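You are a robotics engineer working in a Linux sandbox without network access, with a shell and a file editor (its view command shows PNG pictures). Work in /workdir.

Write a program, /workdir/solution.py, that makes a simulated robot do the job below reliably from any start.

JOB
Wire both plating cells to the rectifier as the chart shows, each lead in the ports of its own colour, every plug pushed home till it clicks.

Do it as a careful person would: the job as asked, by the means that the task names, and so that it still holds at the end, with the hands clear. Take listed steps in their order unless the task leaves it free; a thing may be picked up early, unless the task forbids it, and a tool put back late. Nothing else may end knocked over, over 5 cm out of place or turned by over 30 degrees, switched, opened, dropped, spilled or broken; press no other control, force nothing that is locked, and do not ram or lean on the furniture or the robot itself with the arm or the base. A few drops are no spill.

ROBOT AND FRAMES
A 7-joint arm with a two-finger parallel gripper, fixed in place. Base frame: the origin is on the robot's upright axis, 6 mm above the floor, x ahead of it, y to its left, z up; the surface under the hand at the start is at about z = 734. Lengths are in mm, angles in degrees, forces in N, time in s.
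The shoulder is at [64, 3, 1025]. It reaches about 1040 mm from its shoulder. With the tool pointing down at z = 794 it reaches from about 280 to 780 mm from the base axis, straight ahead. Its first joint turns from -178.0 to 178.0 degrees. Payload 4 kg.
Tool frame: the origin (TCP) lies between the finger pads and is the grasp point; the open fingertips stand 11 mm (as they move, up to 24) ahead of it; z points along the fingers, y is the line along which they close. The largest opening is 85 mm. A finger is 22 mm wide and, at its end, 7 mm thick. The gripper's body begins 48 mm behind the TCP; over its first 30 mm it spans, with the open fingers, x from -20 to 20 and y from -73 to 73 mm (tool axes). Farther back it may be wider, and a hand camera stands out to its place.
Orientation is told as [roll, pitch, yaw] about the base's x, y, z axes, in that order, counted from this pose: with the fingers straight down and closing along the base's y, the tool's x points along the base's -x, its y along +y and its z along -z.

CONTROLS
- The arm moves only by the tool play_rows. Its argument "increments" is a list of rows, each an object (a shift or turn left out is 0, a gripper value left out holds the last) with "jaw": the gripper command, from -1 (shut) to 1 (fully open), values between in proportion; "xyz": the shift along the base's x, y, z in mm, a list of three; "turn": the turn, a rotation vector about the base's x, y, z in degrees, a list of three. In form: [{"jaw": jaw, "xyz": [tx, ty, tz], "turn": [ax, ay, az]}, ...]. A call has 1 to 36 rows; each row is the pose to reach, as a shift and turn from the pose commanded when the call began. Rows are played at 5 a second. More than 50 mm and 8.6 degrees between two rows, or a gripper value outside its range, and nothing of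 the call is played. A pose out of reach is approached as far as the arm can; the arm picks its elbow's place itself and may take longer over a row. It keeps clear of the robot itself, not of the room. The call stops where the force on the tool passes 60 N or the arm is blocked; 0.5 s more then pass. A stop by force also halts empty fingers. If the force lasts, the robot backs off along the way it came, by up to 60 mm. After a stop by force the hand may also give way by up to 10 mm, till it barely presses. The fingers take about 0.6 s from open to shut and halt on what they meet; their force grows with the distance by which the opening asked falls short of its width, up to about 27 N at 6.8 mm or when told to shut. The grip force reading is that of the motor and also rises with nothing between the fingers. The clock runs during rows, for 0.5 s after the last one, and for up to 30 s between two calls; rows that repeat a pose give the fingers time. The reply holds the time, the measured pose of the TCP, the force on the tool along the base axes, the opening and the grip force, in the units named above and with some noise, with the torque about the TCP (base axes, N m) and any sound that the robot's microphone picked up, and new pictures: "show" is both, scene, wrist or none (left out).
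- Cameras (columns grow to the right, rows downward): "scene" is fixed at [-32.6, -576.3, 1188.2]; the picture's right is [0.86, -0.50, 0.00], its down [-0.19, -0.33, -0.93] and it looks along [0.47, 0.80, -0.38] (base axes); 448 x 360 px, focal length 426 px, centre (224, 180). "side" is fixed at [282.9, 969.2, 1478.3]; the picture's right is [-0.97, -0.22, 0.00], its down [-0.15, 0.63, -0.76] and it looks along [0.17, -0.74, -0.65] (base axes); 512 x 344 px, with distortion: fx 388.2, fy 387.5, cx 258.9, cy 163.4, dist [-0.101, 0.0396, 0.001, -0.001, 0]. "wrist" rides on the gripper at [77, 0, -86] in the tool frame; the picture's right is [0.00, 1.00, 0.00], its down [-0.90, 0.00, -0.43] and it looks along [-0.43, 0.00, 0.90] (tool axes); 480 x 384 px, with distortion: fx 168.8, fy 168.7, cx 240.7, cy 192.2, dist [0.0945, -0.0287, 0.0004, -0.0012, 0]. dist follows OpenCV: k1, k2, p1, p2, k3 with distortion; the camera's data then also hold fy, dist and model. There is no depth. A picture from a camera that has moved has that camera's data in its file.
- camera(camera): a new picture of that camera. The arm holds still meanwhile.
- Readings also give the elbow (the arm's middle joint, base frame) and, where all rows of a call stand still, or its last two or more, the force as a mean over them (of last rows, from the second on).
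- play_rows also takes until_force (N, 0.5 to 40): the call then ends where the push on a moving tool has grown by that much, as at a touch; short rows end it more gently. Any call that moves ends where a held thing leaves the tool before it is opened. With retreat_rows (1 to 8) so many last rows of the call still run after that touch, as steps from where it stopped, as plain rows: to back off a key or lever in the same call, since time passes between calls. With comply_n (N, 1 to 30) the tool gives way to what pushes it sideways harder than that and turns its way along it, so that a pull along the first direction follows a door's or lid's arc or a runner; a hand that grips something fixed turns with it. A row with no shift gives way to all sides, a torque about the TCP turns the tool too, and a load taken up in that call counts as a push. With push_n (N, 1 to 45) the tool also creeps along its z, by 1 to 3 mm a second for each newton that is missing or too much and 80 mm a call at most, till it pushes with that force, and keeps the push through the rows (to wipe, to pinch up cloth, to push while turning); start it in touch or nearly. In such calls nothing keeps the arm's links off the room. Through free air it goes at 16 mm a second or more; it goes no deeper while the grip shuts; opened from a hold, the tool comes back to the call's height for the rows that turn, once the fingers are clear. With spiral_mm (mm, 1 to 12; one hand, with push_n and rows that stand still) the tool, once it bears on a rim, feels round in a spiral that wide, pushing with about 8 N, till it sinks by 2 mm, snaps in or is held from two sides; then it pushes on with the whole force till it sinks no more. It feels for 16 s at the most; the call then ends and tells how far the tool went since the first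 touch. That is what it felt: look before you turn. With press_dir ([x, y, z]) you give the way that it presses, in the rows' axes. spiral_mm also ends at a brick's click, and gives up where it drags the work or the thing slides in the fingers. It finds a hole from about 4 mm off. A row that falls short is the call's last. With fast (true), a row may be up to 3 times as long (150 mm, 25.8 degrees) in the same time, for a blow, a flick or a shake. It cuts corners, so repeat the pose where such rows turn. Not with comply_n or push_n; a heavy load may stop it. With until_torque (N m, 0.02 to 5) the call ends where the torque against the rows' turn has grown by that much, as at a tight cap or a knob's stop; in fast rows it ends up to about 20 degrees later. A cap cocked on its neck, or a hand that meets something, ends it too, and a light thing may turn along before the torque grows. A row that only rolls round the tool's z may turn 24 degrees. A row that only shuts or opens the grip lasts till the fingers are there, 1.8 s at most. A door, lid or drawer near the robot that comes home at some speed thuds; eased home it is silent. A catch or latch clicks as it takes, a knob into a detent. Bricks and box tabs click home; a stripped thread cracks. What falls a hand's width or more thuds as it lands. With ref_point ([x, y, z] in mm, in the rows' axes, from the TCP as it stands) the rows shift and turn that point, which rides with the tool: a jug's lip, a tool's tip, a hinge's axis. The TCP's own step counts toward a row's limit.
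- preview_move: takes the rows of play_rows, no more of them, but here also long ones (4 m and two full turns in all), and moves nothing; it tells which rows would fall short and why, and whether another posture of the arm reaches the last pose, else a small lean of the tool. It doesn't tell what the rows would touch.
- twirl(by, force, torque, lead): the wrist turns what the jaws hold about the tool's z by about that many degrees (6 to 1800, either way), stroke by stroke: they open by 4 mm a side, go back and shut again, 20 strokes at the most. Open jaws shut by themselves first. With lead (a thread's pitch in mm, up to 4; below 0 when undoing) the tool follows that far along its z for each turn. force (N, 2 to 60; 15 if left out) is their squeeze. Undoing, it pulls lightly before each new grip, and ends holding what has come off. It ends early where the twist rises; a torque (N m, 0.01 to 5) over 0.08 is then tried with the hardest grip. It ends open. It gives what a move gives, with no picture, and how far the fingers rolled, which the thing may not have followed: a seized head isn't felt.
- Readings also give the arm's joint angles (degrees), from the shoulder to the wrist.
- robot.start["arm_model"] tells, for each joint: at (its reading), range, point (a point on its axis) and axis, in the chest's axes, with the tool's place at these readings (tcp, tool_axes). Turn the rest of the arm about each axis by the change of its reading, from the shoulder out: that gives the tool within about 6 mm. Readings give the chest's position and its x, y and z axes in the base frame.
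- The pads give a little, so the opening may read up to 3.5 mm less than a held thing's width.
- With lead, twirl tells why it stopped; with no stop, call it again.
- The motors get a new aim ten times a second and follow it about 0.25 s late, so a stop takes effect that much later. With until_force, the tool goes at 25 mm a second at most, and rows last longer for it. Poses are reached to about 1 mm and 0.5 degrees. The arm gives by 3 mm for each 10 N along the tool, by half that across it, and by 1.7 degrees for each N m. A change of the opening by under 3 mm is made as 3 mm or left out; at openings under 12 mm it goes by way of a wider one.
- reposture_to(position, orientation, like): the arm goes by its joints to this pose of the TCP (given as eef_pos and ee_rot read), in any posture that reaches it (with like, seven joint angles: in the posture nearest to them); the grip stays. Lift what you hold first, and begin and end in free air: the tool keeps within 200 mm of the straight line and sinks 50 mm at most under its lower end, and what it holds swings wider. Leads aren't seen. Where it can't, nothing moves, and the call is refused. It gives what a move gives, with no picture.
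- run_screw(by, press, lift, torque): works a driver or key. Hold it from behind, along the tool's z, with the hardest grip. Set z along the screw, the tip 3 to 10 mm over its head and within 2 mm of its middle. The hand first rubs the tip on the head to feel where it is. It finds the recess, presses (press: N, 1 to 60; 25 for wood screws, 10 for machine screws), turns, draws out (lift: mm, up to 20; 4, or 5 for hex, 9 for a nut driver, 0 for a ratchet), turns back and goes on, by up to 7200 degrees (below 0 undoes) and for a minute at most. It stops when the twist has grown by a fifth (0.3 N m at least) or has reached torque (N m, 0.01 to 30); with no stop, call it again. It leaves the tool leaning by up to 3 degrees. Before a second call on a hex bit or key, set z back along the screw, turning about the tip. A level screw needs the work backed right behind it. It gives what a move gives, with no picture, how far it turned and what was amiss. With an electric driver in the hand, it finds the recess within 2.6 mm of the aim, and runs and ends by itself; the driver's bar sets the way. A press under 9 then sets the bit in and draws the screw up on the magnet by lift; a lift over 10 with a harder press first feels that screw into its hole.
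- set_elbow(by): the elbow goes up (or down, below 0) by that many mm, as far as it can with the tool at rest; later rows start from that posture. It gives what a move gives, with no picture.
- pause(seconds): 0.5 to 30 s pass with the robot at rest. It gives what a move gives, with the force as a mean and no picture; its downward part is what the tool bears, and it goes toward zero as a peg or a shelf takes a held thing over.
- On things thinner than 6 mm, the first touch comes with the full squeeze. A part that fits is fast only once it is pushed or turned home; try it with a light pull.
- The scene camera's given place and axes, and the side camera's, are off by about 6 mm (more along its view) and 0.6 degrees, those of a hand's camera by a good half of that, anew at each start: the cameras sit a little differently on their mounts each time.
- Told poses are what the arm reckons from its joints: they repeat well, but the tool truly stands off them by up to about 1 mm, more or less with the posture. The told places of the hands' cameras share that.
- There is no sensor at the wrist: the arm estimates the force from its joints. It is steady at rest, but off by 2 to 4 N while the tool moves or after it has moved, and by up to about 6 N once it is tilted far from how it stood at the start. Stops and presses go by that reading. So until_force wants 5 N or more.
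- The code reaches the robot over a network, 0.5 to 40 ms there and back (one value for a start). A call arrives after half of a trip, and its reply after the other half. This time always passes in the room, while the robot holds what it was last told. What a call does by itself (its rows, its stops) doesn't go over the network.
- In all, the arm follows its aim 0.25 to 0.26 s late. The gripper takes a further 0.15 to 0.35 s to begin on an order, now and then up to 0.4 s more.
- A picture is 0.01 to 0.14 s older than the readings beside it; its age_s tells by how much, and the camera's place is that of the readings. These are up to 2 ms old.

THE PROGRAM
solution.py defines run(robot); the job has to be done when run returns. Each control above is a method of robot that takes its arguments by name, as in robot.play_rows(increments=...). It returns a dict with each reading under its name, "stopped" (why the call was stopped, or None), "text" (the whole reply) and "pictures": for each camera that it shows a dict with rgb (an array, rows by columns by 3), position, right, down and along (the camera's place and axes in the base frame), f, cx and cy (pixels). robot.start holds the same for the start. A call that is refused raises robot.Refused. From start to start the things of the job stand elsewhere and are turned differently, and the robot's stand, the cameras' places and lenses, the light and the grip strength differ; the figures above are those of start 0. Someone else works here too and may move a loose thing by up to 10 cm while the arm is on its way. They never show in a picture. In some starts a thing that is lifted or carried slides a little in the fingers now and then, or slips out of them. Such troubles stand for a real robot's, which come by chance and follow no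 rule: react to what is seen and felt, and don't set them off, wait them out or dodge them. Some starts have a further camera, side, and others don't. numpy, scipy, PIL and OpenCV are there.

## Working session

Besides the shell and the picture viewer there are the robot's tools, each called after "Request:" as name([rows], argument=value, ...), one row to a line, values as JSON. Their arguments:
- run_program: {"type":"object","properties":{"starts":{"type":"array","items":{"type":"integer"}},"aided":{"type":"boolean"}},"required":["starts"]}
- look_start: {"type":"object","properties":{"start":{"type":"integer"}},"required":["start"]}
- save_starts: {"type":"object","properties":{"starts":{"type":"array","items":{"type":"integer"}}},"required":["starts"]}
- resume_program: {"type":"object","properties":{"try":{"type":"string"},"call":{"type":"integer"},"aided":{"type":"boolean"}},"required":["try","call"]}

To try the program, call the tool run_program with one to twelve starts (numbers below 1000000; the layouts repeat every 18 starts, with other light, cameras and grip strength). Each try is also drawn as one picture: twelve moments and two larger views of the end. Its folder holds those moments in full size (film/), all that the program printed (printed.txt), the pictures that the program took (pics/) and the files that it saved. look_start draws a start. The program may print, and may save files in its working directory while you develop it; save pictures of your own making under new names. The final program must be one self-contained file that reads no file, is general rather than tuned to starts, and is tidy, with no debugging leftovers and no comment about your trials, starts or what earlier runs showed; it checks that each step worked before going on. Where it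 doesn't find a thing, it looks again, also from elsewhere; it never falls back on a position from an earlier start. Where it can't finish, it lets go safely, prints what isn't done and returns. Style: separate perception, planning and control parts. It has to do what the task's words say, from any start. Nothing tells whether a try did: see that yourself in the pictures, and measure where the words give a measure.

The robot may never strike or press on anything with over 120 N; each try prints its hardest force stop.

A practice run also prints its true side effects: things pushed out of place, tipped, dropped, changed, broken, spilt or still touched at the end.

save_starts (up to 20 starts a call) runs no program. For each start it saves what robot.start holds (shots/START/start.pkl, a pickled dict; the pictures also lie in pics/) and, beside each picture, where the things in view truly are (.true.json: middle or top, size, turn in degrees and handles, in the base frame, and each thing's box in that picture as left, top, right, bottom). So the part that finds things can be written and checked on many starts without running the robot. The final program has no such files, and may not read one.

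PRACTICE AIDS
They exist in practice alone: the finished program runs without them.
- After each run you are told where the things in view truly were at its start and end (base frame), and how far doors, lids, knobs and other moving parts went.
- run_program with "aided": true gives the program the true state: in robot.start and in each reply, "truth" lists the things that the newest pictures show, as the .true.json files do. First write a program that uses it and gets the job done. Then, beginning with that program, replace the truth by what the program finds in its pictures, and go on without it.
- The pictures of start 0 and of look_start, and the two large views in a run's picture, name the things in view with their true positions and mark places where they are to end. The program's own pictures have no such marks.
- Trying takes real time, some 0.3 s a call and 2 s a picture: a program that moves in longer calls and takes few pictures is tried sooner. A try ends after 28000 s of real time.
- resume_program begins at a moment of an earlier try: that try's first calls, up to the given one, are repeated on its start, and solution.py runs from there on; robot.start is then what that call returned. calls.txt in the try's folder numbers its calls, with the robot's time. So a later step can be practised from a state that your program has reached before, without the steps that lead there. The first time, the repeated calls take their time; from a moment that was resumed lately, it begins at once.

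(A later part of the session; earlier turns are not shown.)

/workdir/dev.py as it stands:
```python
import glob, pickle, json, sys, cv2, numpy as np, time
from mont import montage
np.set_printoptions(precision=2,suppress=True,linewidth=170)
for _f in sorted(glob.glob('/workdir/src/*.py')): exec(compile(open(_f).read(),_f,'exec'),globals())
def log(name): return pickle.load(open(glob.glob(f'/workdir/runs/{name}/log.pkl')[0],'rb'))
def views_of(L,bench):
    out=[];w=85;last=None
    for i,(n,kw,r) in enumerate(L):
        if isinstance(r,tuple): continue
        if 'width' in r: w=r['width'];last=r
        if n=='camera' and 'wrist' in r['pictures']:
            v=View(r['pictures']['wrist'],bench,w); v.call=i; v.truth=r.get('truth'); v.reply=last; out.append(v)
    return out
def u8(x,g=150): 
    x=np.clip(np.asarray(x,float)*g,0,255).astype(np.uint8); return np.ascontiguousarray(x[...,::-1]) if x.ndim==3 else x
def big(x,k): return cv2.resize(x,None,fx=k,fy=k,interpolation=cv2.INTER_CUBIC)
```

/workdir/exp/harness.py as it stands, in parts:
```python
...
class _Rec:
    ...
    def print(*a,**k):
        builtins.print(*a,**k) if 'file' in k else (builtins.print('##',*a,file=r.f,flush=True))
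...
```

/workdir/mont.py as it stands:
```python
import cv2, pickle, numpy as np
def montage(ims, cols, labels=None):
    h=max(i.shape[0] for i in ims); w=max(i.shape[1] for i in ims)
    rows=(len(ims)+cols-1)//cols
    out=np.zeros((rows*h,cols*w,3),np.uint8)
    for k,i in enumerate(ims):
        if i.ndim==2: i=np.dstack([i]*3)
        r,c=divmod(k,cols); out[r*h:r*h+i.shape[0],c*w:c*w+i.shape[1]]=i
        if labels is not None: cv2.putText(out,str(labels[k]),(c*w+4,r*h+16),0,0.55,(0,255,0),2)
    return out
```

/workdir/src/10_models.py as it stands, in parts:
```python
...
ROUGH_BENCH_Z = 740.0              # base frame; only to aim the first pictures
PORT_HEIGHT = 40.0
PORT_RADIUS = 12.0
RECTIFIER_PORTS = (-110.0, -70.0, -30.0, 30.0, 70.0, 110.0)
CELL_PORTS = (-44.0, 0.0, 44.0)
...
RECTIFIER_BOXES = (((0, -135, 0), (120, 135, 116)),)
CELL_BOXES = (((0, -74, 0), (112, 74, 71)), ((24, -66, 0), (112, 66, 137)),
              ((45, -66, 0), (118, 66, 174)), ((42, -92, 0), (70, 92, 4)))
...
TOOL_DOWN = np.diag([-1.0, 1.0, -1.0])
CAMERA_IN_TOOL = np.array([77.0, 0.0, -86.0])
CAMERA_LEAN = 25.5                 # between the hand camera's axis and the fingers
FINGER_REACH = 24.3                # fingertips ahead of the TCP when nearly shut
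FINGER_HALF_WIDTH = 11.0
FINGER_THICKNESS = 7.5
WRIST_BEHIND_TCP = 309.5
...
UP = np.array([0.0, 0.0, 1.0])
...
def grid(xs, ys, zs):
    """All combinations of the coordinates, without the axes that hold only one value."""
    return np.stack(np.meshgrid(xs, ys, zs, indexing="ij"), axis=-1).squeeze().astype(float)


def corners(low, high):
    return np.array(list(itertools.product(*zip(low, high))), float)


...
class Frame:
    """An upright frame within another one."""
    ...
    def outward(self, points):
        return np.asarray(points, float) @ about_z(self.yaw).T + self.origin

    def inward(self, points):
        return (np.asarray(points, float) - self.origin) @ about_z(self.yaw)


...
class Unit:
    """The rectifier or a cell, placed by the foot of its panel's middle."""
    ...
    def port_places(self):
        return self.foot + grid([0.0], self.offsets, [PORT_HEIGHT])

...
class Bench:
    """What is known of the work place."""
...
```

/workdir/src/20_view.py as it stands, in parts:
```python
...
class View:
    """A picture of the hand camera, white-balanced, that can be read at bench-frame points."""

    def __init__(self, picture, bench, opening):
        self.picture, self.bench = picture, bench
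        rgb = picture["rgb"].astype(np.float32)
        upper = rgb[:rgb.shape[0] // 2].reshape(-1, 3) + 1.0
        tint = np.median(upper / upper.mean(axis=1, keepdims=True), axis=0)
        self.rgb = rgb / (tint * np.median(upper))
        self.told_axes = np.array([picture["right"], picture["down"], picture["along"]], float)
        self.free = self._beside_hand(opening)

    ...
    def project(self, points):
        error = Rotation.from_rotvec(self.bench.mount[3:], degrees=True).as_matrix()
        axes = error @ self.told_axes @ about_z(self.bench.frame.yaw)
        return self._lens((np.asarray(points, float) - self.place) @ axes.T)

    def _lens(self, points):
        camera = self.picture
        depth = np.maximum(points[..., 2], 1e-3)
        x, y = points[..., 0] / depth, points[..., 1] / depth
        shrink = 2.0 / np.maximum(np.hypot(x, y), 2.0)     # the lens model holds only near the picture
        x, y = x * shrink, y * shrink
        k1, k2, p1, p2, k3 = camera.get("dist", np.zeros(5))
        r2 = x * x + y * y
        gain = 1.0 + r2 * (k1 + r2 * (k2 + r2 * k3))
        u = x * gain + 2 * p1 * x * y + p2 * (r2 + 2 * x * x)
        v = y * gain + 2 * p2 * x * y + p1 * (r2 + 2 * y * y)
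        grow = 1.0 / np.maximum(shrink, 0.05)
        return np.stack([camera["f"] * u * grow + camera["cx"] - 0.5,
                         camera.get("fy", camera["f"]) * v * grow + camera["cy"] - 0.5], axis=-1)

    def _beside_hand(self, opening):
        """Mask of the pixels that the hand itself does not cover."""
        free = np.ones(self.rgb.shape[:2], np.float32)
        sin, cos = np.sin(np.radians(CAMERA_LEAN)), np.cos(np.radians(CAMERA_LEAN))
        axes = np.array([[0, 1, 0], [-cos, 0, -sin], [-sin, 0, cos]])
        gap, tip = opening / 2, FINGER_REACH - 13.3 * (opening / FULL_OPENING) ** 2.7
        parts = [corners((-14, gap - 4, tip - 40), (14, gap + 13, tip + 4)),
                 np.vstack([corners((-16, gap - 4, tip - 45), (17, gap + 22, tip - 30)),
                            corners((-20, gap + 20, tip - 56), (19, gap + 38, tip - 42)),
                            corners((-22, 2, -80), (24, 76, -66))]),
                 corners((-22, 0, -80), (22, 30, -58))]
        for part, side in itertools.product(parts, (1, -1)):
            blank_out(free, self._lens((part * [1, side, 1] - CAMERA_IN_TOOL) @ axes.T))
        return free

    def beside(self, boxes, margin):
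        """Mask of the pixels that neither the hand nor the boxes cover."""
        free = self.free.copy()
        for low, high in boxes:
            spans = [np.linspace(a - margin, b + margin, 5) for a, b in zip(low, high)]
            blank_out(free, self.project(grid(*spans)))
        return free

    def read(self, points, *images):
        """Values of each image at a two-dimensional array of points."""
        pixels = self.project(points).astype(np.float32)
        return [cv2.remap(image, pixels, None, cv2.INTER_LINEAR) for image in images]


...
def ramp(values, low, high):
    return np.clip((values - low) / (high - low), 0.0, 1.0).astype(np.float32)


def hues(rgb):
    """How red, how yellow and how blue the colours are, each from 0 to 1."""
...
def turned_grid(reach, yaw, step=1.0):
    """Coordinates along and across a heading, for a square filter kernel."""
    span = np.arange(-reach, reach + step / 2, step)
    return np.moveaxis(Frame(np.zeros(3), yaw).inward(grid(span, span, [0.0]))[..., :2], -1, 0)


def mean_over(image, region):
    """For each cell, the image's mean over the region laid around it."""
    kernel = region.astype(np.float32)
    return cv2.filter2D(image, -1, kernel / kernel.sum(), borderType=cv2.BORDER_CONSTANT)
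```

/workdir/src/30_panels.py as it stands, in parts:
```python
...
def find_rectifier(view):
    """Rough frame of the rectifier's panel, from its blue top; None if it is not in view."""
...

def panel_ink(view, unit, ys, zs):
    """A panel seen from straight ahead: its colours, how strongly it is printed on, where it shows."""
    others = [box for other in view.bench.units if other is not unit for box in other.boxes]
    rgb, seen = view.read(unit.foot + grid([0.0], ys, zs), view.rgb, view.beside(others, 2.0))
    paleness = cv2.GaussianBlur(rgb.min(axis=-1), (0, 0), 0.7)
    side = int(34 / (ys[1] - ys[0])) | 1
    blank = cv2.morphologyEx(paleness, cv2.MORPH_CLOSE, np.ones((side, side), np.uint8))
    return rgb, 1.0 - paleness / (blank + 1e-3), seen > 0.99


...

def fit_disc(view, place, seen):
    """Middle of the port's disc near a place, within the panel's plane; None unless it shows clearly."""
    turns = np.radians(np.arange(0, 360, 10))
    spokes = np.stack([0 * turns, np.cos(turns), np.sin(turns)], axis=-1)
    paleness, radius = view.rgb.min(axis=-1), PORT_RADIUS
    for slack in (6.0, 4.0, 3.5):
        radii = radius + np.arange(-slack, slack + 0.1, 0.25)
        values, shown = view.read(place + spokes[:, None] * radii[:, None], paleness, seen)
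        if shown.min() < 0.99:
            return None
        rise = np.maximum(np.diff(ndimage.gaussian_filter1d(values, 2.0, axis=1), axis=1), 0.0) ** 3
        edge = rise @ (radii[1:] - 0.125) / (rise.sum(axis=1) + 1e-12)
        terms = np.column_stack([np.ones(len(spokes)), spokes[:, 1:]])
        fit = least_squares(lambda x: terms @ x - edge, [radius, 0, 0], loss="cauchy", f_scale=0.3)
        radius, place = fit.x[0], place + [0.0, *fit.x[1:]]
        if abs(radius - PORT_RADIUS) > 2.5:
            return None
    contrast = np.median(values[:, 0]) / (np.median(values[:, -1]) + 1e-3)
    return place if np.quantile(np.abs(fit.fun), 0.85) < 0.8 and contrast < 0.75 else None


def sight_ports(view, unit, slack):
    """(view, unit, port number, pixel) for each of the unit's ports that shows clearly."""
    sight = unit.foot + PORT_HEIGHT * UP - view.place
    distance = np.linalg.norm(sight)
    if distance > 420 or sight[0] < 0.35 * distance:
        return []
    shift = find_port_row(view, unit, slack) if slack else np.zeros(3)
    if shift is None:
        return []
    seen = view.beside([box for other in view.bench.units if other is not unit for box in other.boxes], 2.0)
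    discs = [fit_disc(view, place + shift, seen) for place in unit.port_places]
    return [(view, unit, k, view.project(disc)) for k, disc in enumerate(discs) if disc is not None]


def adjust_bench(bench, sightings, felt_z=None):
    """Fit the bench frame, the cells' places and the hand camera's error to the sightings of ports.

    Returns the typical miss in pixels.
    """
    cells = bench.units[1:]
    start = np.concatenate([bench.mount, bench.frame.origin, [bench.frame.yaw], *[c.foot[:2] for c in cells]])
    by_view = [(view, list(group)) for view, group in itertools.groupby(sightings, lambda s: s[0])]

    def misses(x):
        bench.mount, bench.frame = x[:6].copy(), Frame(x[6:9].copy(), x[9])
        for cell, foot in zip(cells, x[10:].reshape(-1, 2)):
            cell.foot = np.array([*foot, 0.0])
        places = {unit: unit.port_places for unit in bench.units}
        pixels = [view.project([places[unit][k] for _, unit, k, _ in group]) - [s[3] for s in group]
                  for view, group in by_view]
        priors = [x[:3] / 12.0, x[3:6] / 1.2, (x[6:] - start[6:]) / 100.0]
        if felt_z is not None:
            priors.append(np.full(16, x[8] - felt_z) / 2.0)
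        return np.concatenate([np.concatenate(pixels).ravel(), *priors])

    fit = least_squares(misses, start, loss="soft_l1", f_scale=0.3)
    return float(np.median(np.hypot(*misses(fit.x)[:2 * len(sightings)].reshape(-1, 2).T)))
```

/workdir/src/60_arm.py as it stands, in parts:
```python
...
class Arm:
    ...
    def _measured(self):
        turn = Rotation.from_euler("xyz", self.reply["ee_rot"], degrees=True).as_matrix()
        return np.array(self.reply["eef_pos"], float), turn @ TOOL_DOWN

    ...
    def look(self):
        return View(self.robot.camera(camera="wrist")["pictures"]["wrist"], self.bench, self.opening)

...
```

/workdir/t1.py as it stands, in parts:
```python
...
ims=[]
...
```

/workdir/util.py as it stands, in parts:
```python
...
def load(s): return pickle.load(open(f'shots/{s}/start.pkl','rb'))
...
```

View /workdir/v/a.png

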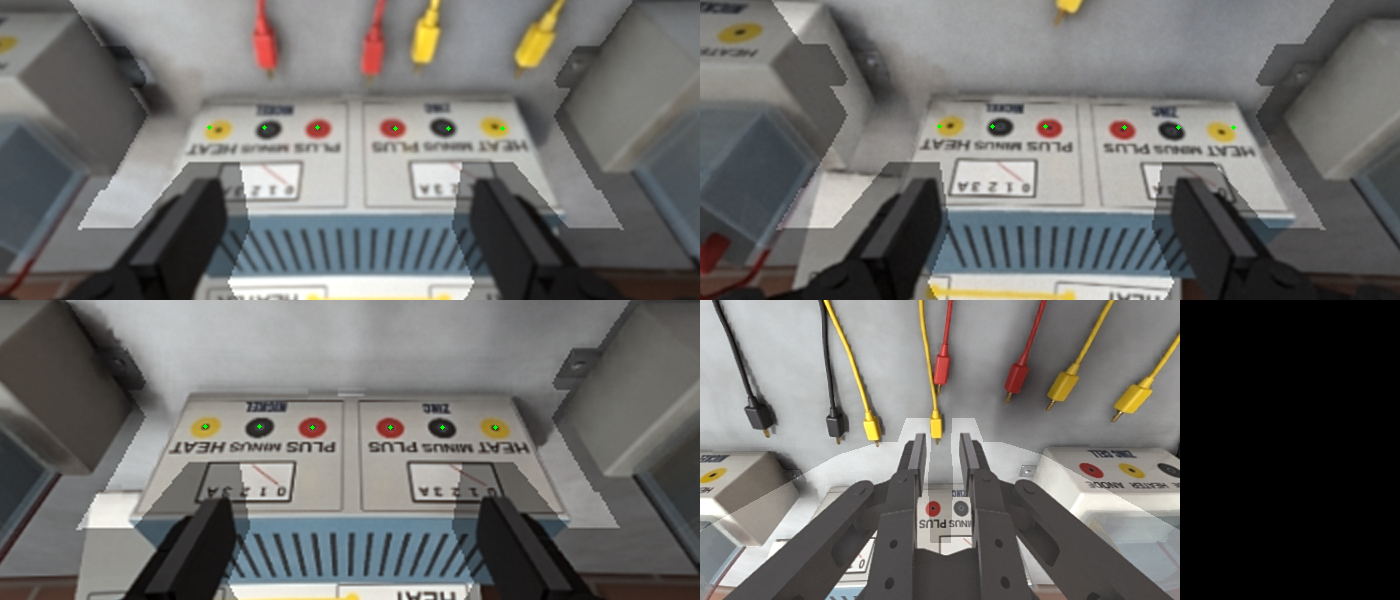

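```bash
cd /workdir && python3 - <<'E'
s=open('src/30_panels.py').read()
a=s.index('def panel_ink'); b=s.index('def fit_disc')
s=s[:a]+'''def panel_print(view, seen, points):
    """A panel seen from straight ahead, in 1 mm cells: its colours and how strongly it is printed on."""
    rgb, shown = view.read(points, view.rgb, seen)
    paleness = cv2.GaussianBlur(rgb.min(axis=-1), (0, 0), 0.7)
    blank = cv2.morphologyEx(paleness, cv2.MORPH_CLOSE, np.ones((35, 35), np.uint8))
    return rgb, (1.0 - paleness / (blank + 1e-3)) * shown


def find_port_row(view, seen, unit, slack):
    """Rough places of a row of discs that is spaced like the unit's ports, or None."""
    reach = max(unit.offsets) + slack + 25
    ys, zs = np.arange(-reach, reach + 1), PORT_HEIGHT + np.arange(-slack - 20, slack + 21)
    radius = np.hypot(*turned_grid(18, 0.0))
    sight = unit.foot + PORT_HEIGHT * UP - view.place

    def at_ports(image):
        return np.array([ndimage.shift(image, (-offset, 0), order=0) for offset in unit.offsets])

    best_score, best = 0.5, None
    for depth in np.arange(-slack, slack + 1, 10.0):
        points = unit.foot + grid([0.0], ys, zs) + depth * sight / np.linalg.norm(sight)
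        rgb, ink = panel_print(view, seen, points)
        ink = ramp(ink, 0.15, 0.5)
        disc = mean_over(ink, radius < PORT_RADIUS - 1) - mean_over(ink, abs(radius - PORT_RADIUS - 3.5) < 2)
        score = at_ports(0.6 * ndimage.maximum_filter(disc, 7) + 0.4 * disc).mean(axis=0)
        for hue in hues(rgb)[:2]:
            score *= at_ports(mean_over(hue, radius < PORT_RADIUS - 2)).max(axis=0) > 0.5
        if score.max() > best_score:
            middle = points.reshape(-1, 3)[score.argmax()]
            near = [np.abs(points - middle - [0, offset, 0]).max(axis=-1) < 7 for offset in unit.offsets]
            best_score, best = score.max(), [points[cells][disc[cells].argmax()] for cells in near if cells.any()]
    return best if best and len(best) == len(unit.offsets) else None


'''+s[b:]
a=s.index('    shift = find_port_row'); b=s.index('    return [(view, unit, k')
s=s[:a]+'''    seen = view.beside([box for other in view.bench.units if other is not unit for box in other.boxes], 2.0)
    places = find_port_row(view, seen, unit, slack) if slack else list(unit.port_places)
    discs = [fit_disc(view, place, seen) for place in places or []]
'''+s[b:]
open('src/30_panels.py','w').write(s)
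E
cat >> dev.py <<'E'
def calib(name,nv=12):
    L=log(name); bench=Bench(Frame(ROUGH_BENCH_Z*UP)); V=views_of(L,bench)
    f=find_rectifier(V[0]); bench.frame=Frame(bench.frame.outward(f.origin),f.yaw)
    bench.units=[Unit(np.zeros(3),RECTIFIER_PORTS,RECTIFIER_BOXES)]+[Unit(np.array([-80,s*260.,0]),CELL_PORTS,CELL_BOXES) for s in (1,-1)]
    S=[]
    for i,v in enumerate(V[1:1+nv]):
        S+=sight_ports(v,bench.units[i//4],40 if i%4==0 else 10)
        if S: adjust_bench(bench,S)
    S=[s for v in V[1:1+nv] for u in bench.units for s in sight_ports(v,u,0)]
    return L,bench,V,S,adjust_bench(bench,S)
E
cat > t2.py <<'E'
from dev import *
for s in ['006_start0']+[f'007_start{k}' for k in (1,2,3,6,8,9,10,11,13,16)]:
    L,bench,V,S,e=calib(s)
    f0=V[0].picture['f'],V[0].picture['fy']
    def res(x,mode):
        bench.mount=x[:6]; r=[]
        for v,u,k,px in S:
            i=bench.units.index(u); q=x[6+4*i:10+4*i]
            X=Frame(u.foot+[q[0],q[1],x[8]],q[3]).outward([0,u.offsets[k],40])
            p=v.project(X); c=np.array([v.picture['cx'],v.picture['cy']])
            r.append((p-c)*(1+x[18]*mode/100)+c-px)
        return np.concatenate([np.ravel(r),x[:3]/12,x[3:6]/1.2,x[6:]/100])
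    x0=np.r_[bench.mount,np.zeros(13)]
    o=f'{s} n={len(S)} e={e:.2f}'
    for mode in (0,1):
        f=least_squares(res,x0,args=(mode,),loss='soft_l1',f_scale=.3)
        o+=f' | {np.median(np.hypot(*f.fun[:2*len(S)].reshape(-1,2).T)):.2f} '+(f'yaws {f.x[9:18:4]} cellx {np.array([bench.units[i].foot[0]+f.x[6+4*i]-f.x[6] for i in (1,2)])}' if not mode else f'df% {f.x[18]:.2f}')
    print(o)
for k in (4,5): print(len(calib(f'007_start{k}',1)[3]))
E
time python3 t2.py
```

```text
006_start0 n=68 e=0.36 | 0.37 yaws [-0.01 -0.02  0.12] cellx [-80.06 -79.86] | 0.31 df% -2.02
007_start1 n=65 e=0.14 | 0.13 yaws [ 0.    0.03 -0.04] cellx [-80.25 -80.03] | 0.12 df% -0.38
007_start2 n=67 e=0.19 | 0.19 yaws [-0.01  0.03  0.05] cellx [-80.4  -79.72] | 0.16 df% -1.21
007_start3 n=72 e=0.19 | 0.21 yaws [-0.01  0.15 -0.1 ] cellx [-80.03 -79.97] | 0.19 df% -0.37
007_start6 n=65 e=0.19 | 0.19 yaws [-0.01 -0.01  0.12] cellx [-79.83 -79.84] | 0.17 df% -0.77
007_start8 n=68 e=0.17 | 0.17 yaws [-0.02  0.02  0.16] cellx [-80.15 -79.93] | 0.17 df% -0.19
007_start9 n=67 e=0.13 | 0.12 yaws [-0.    0.03  0.  ] cellx [-80.09 -79.99] | 0.12 df% -0.79
007_start10 n=66 e=0.21 | 0.21 yaws [-0.01  0.05  0.06] cellx [-80.01 -79.81] | 0.20 df% -1.01
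007_start11 n=69 e=0.30 | 0.30 yaws [ 0.03 -0.21 -0.17] cellx [-79.56 -80.27] | 0.26 df% -0.75
007_start13 n=66 e=0.35 | 0.36 yaws [ 0.01 -0.06 -0.07] cellx [-79.83 -80.  ] | 0.34 df% -0.39
007_start16 n=68 e=0.12 | 0.12 yaws [ 0.   -0.08  0.01] cellx [-79.8  -80.05] | 0.12 df% -0.31
9
8
real	1m1.344s
user	1m1.336s
sys	0m0.216s
```

```bash
cd /workdir && cat > t2.py <<'E'
from dev import *
import os
C={}
for s in ['006_start0']+[f'007_start{k}' for k in (1,2,3,6,8,9,10,11,13,16)]:
    L,bench,V,S,e=calib(s); C[s]=(bench.frame.origin,bench.frame.yaw,bench.mount)
    vs=list(dict.fromkeys(x[0] for x in S))
    G=[(v,np.array([np.round(u.port_places[k]/[20,2,1])*[20,2,1] for w,u,k,px in S if w is v]),np.array([px for w,u,k,px in S if w is v])) for v in vs]
    P0=dict(V[0].picture); fr=bench.frame
    def res(x,lens,jit):
        bench.mount=x[:6]; bench.frame=Frame(fr.origin+x[6:9],fr.yaw+x[9]); r=[]
        for j,(v,X,px) in enumerate(G):
            l=x[10:15]*lens
            v.picture.update(f=P0['f']*(1+l[0]/100),fy=P0['fy']*(1+l[0]/100+l[1]/300),cx=P0['cx']+2*l[2],cy=P0['cy']+2*l[3],dist=P0['dist']+[l[4]/100,0,0,0,0])
            r.append(v.project(X+jit*x[15+3*j:18+3*j])-px)
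        return np.concatenate([np.concatenate(r).ravel(),x[:3]/20,x[3:6]/2,x[6:10]/100,x[10:15]/10,x[15:]/5])
    x0=np.r_[bench.mount,np.zeros(9+3*len(vs))]
    o=f'{s:12s}'
    for mode in ((0,0),(1,0),(0,1),(1,1)):
        f=least_squares(res,x0,args=mode,loss='soft_l1',f_scale=.3)
        o+=f' | {np.median(np.hypot(*f.fun[:2*len(S)].reshape(-1,2).T)):.2f} '+(f'{f.x[10:15].round(1)}' if mode[0] else '')+(f'jit {f.x[15:].std():.2f}' if mode[1] else '')
    print(o)
E
time python3 t2.py
```

```text
006_start0   | 0.35  | 0.31 [-2.1  1.3 -0.1 -0.5 -0. ] | 0.12 jit 0.45 | 0.09 [ 0.7 -1.8 -0.2  1.6 -0.2]jit 0.50
007_start1   | 0.16  | 0.15 [-0.3 -0.9  0.   0.2 -0. ] | 0.04 jit 0.16 | 0.04 [ 0.  -0.6 -0.   0.1 -0.1]jit 0.16
007_start2   | 0.18  | 0.17 [-1.6  0.5 -0.1 -0.5 -0. ] | 0.05 jit 0.27 | 0.05 [ 0.2  0.1 -0.1  0.5 -0.1]jit 0.26
007_start3   | 0.22  | 0.21 [-0.7 -1.5  0.  -0.2 -0.1] | 0.07 jit 0.28 | 0.05 [-0.4 -0.2 -0.1 -0.2 -0.1]jit 0.27
007_start6   | 0.18  | 0.16 [-0.9  0.   0.4 -0.4 -0. ] | 0.05 jit 0.23 | 0.05 [ 0.2 -0.4  0.1  0.2 -0.1]jit 0.23
007_start8   | 0.17  | 0.15 [ 0.  -1.2  0.5  0.4 -0. ] | 0.07 jit 0.27 | 0.06 [-0.  -0.6  0.1  0.4 -0.1]jit 0.26
007_start9   | 0.12  | 0.09 [-0.9 -0.2  0.2  0.   0. ] | 0.04 jit 0.14 | 0.03 [ 0.  -0.2 -0.   0.2 -0.1]jit 0.14
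007_start10  | 0.21  | 0.22 [-1.9 -1.6  1.  -0.1  0.2] | 0.07 jit 0.36 | 0.06 [ 0.1 -0.7  0.1  0.6 -0.1]jit 0.36
007_start11  | 0.33  | 0.28 [-1.   0.7  0.4 -0.5 -0.1] | 0.06 jit 0.32 | 0.06 [ 0.2  0.  -0.   0.1 -0.1]jit 0.31
007_start13  | 0.39  | 0.32 [-0.9 -0.8  0.4 -0.2  0.1] | 0.05 jit 0.42 | 0.05 [-0.  -0.1 -0.1 -0.1 -0. ]jit 0.43
007_start16  | 0.12  | 0.13 [-0.4 -0.7  0.2 -0.1 -0. ] | 0.04 jit 0.17 | 0.03 [ 0.1 -0.9 -0.   0.3 -0.1]jit 0.17
real	1m0.236s
user	1m11.207s
sys	0m0.200s
```

```bash
cd /workdir && cat > t3.py <<'E'
from dev import *
C={};ims=[];ims2=[]
for s in ['006_start0']+[f'007_start{k}' for k in (1,2,3,6,8,9,10,11,13,16)]:
    L,bench,V,S,e=calib(s)
    z=L[-1][2]['eef_pos'][2]-(24.3 if '006' in s else 26.67)
    adjust_bench(bench,S,z); C[s]=(bench.frame.origin,bench.frame.yaw,bench.mount)
    tz=np.median([t['foot_top_z'][0] for t in V[14].truth if 'plug' in t['name']])
    print(s,bench.mount,bench.frame.origin[2].round(2),round(z,2),tz,L[-1][2]['contact_force'])
    v=V[15]; r=v.reply; R=Rotation.from_euler('xyz',r['ee_rot'],degrees=True).as_matrix()@TOOL_DOWN
    m=np.median([w.rgb for w in V[1:20]],axis=0); K=8
    im=big(u8(m**0.7),K)
    for q in corners((-11,-r['width']/2,11),(11,r['width']/2,11)).tolist()+[(11,49.5,11),(11,-49.5,11)]:
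        p=v.project(bench.frame.inward(r['eef_pos']+R@q)); cv2.circle(im,tuple(((p+.5)*K).round().astype(int)),2,(0,255,0),-1)
    ims.append(np.hstack([im[208*K:245*K,155*K:192*K],im[208*K:245*K,292*K:329*K]]))
pickle.dump(C,open('calib.pkl','wb'))
cv2.imwrite('v/a.png',montage(ims[:9],3))
E
time python3 t3.py
```

```text
006_start0 [ 2.35 -0.4  -2.64 -0.2   0.18  0.25] 735.1 735.1 734.0 [0.8, 1.0, 2.0]
007_start1 [ 0.72 -0.71  3.34  0.44 -0.21 -0.21] 742.92 742.93 743.0 [-0.3, -1.0, 0.3]
007_start2 [-2.55 -0.23  1.48 -0.34 -0.19  0.04] 735.72 735.73 736.0 [1.1, -2.4, 1.0]
007_start3 [ 0.62 -1.04 -1.85  0.32  0.6   0.23] 743.12 743.13 743.0 [0.0, -1.0, 1.8]
007_start6 [ 1.43 -1.32  4.35 -0.04  0.23 -0.18] 734.42 734.43 730.0 [-1.0, 1.1, 0.3]
007_start8 [ 1.33  0.13  4.39  0.01  0.22 -0.06] 732.92 732.93 733.0 [1.3, 0.3, 2.0]
007_start9 [ 0.17 -1.44  0.76 -0.16  0.21 -0.  ] 740.74 740.73 741.0 [0.0, -1.0, -0.9]
007_start10 [ 0.44  0.58 -1.62  0.18  0.15  0.06] 748.15 748.13 748.0 [-1.3, 2.9, 1.1]
007_start11 [-2.31  3.77  2.34  0.06  0.13  0.08] 736.03 736.03 736.0 [0.6, -1.1, 3.0]
007_start13 [-0.87 -4.42  1.19  0.07 -0.03 -0.24] 735.4 735.43 735.0 [-2.0, 2.5, 2.0]
007_start16 [ 1.42  0.03 -2.55 -0.13  0.17  0.41] 742.21 742.23 742.0 [-0.7, -0.6, -0.5]
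real	0m52.920s
user	0m52.653s
sys	0m0.520s
```

View /workdir/v/a.png

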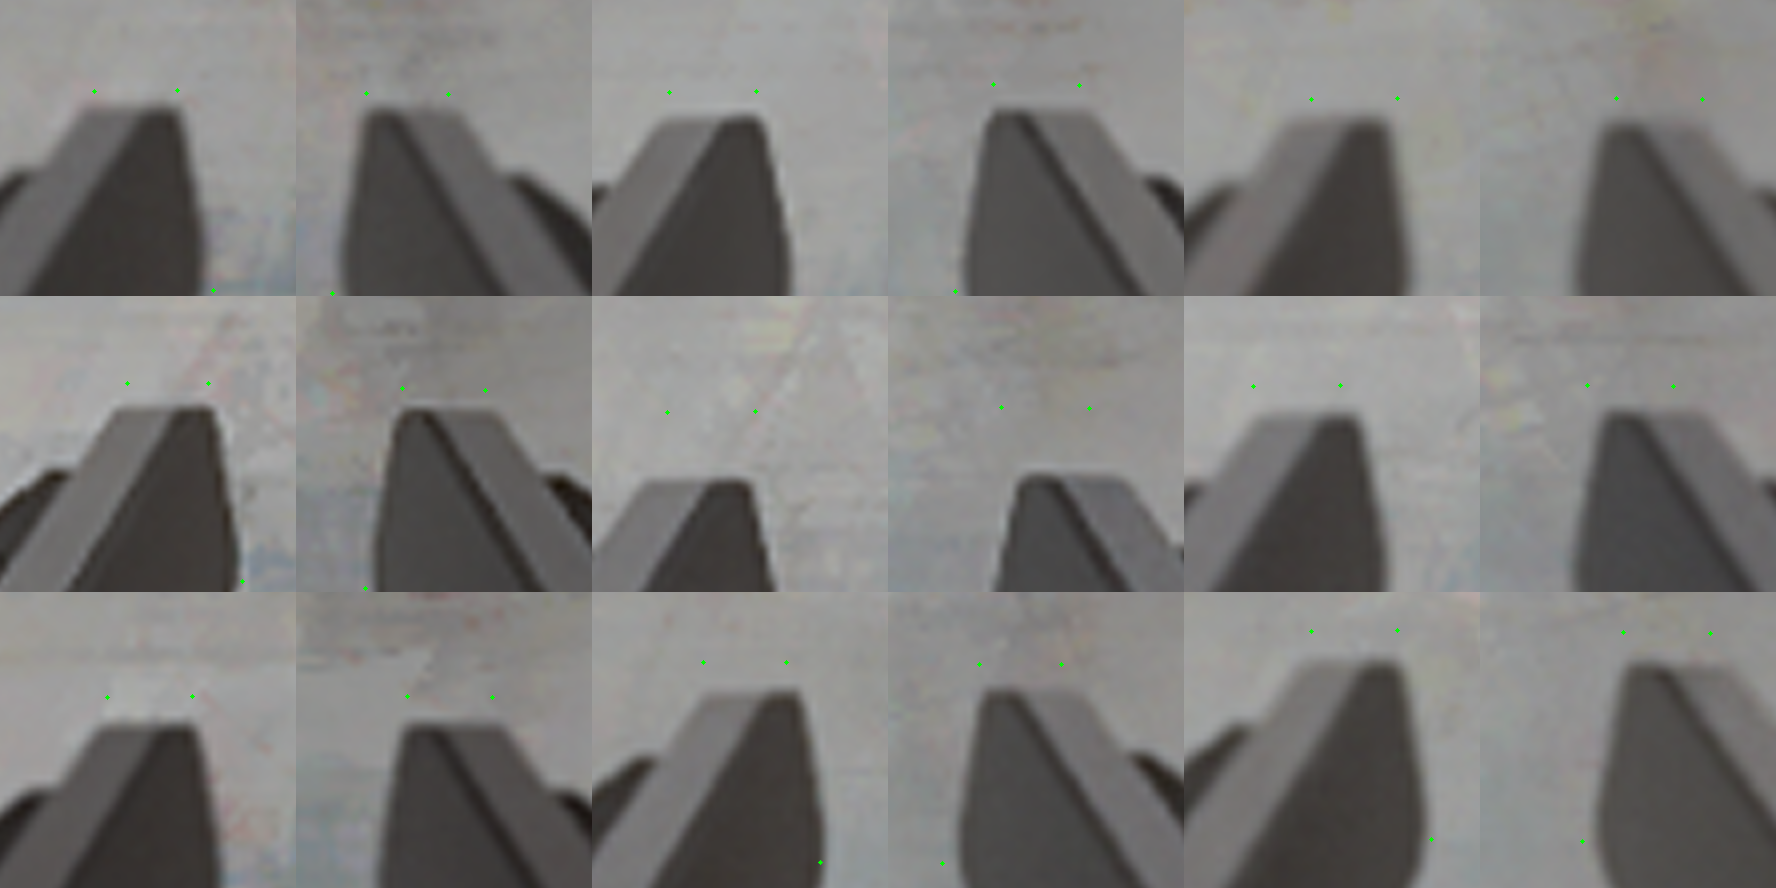

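```bash
cd /workdir && python3 - <<'E'
s=open('src/10_models.py').read()
s=s.replace('''FINGER_REACH = 24.3 ''','''CAMERA_AXES = Rotation.from_euler("zy", [90, -CAMERA_LEAN], degrees=True).as_matrix().T
FINGER_REACH = 24.3 ''')
open('src/10_models.py','w').write(s)
s=open('src/20_view.py').read()
s=s.replace('''        sin, cos = np.sin(np.radians(CAMERA_LEAN)), np.cos(np.radians(CAMERA_LEAN))
        axes = np.array([[0, 1, 0], [-cos, 0, -sin], [-sin, 0, cos]])
''','')
s=s.replace("self._lens((part * [1, side, 1] - CAMERA_IN_TOOL) @ axes.T))","self.project_from_tool(part * [1, side, 1]))")
s=s.replace('''    def __init__(self, picture, bench, opening):
        self.picture, self.bench = picture, bench
''','''    def __init__(self, picture, bench, tool, opening):
        self.picture, self.bench, self.tool, self.opening = picture, bench, tool, opening
''')
s=s.replace('''    def _lens(self''','''    def from_tool(self, points):
        tcp, axes = self.tool
        return self.bench.frame.inward(tcp + np.asarray(points, float) @ axes.T)

    def project_from_tool(self, points):
        return self.project(self.from_tool(points))

    def _lens(self''')
s=s.replace("self._beside_hand(opening)","self._beside_hand()").replace("def _beside_hand(self, opening)","def _beside_hand(self)").replace("gap, tip = opening / 2, FINGER_REACH - 13.3 * (opening /","gap, tip = self.opening / 2, FINGER_REACH - 13.3 * (self.opening /")
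s=s.replace("(14, gap + 13, tip + 4)","(13, gap + 12, tip + 2)").replace("(19, gap + 38, tip - 42)","(17, gap + 36, tip - 44)").replace("(24, 76, -66)","(21, 74, -68)")
open('src/20_view.py','w').write(s)
s=open('src/10_models.py').read()
s=s.replace('''CAMERA_AXES = Rotation.from_euler("zy", [90, -CAMERA_LEAN], degrees=True).as_matrix().T\n''','')
open('src/10_models.py','w').write(s)
s=open('src/60_arm.py').read()
s=s.replace('''        return View(self.robot.camera(camera="wrist")["pictures"]["wrist"], self.bench, self.opening)''','''        picture = self.robot.camera(camera="wrist")["pictures"]["wrist"]
        return View(picture, self.bench, self._measured(), self.opening)''')
open('src/60_arm.py','w').write(s)
s=open('dev.py').read()
s=s.replace("bench,w); v.call","bench,(np.array(last['eef_pos']),Rotation.from_euler('xyz',last['ee_rot'],degrees=True).as_matrix()@TOOL_DOWN),w); v.call")
s+='''
def known(name):
    o,y,m=pickle.load(open('calib.pkl','rb'))[name]; bench=Bench(Frame(o,y),m)
    bench.units=[Unit(np.zeros(3),RECTIFIER_PORTS,RECTIFIER_BOXES)]+[Unit(np.array([-80,s*260.,0]),CELL_PORTS,CELL_BOXES) for s in (1,-1)]
    return bench,views_of(log(name),bench)
'''
open('dev.py','w').write(s)
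s=open('src/30_panels.py').read()
s=s.replace('''def adjust_bench(bench, sightings, felt_z=None):
    """Fit the bench frame, the cells' places and the hand camera's error to the sightings of ports.
''','''def sight_fingertips(views):
    """(view, tool-frame point, pixel) for the inner corner of each open fingertip."""
    view = views[0]
    still = np.median([other.rgb.mean(axis=-1) for other in views], axis=0)
    span = np.arange(-12.0, 12.1, 0.2)

    def edge(points):
        profile = view.read(view.from_tool(points), still)[0].mean(axis=0)
        steepest = np.diff(profile)[14:-14].argmax() + 14
        part = profile[steepest - 14:steepest + 15]
        return np.interp((part[0] + part[-1]) / 2, np.maximum.accumulate(part), span[steepest - 14:steepest + 15])

    found = []
    for side in (1, -1):
        corner = np.array([OPEN_FINGERTIP[0], side * (view.opening / 2 + OPEN_FINGERTIP[1]), OPEN_FINGERTIP[2]])
        x, y, z = corner
        for _ in range(2):
            x += edge(grid(x + span, y + side * np.arange(2.0, 4.6, 0.5), [z]).swapaxes(0, 1))
            y -= side * edge(grid(x - np.arange(3.0, 9.0), y - side * span, [z]))
        found.append((view, corner, view.project_from_tool([x, y, z])))
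    return found


def adjust_bench(bench, sightings, fingertips=(), felt_z=None):
    """Fit the bench frame, the cells' places and the hand camera's error to what was seen and felt.
''')
s=s.replace('''        if felt_z is not None:''','''        priors += 4 * [view.project_from_tool(point) - pixel for view, point, pixel in fingertips]
        if felt_z is not None:''')
open('src/30_panels.py','w').write(s)
s=open('src/10_models.py').read()
s=s.replace("FINGER_HALF_WIDTH = 11.0\n","OPEN_FINGERTIP = (11.0, 0.0, 7.5)  # the corner that the camera sees; y counts from half the opening\nFINGER_HALF_WIDTH = 11.0\n")
open('src/10_models.py','w').write(s)
E
cat > t4.py <<'E'
from dev import *
for s in pickle.load(open('calib.pkl','rb')):
    bench,V=known(s); o=[]
    m=bench.mount; bench.mount=m*0.5
    F=sight_fingertips(V[1:13]); bench.mount=m
    for v,c,px in F:
        f=least_squares(lambda x:v.project_from_tool(c+[0,x[0],x[1]])-px,[0,0]); o+=list(f.x)
    print(s,np.array(o),'mid',round((o[0]+o[2])/2,2),'half',round((o[0]-o[2])/2,2))
E
python3 t4.py
```

```text
006_start0 [-1.28  0.76  0.73  0.5 ] mid -0.27 half -1.01
007_start1 [-1.9   0.66  1.43  0.44] mid -0.23 half -1.66
007_start2 [-2.67 -0.4   0.71  0.06] mid -0.98 half -1.69
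007_start3 [-1.73 -0.35  2.09 -0.93] mid 0.18 half -1.91
007_start6 [-2.11 -6.14  3.19 -6.32] mid 0.54 half -2.65
007_start8 [-0.72 -0.56  3.12 -0.9 ] mid 1.2 half -1.92
007_start9 [-1.91 -0.13  1.46 -0.01] mid -0.22 half -1.68
007_start10 [-1.54 -1.54  3.38 -1.98] mid 0.92 half -2.46
007_start11 [-1.44 -0.93  2.1  -0.92] mid 0.33 half -1.77
007_start13 [-2.05 -0.27  1.54 -0.21] mid -0.25 half -1.8
007_start16 [-1.5  -0.68  2.01 -0.67] mid 0.25 half -1.76
```

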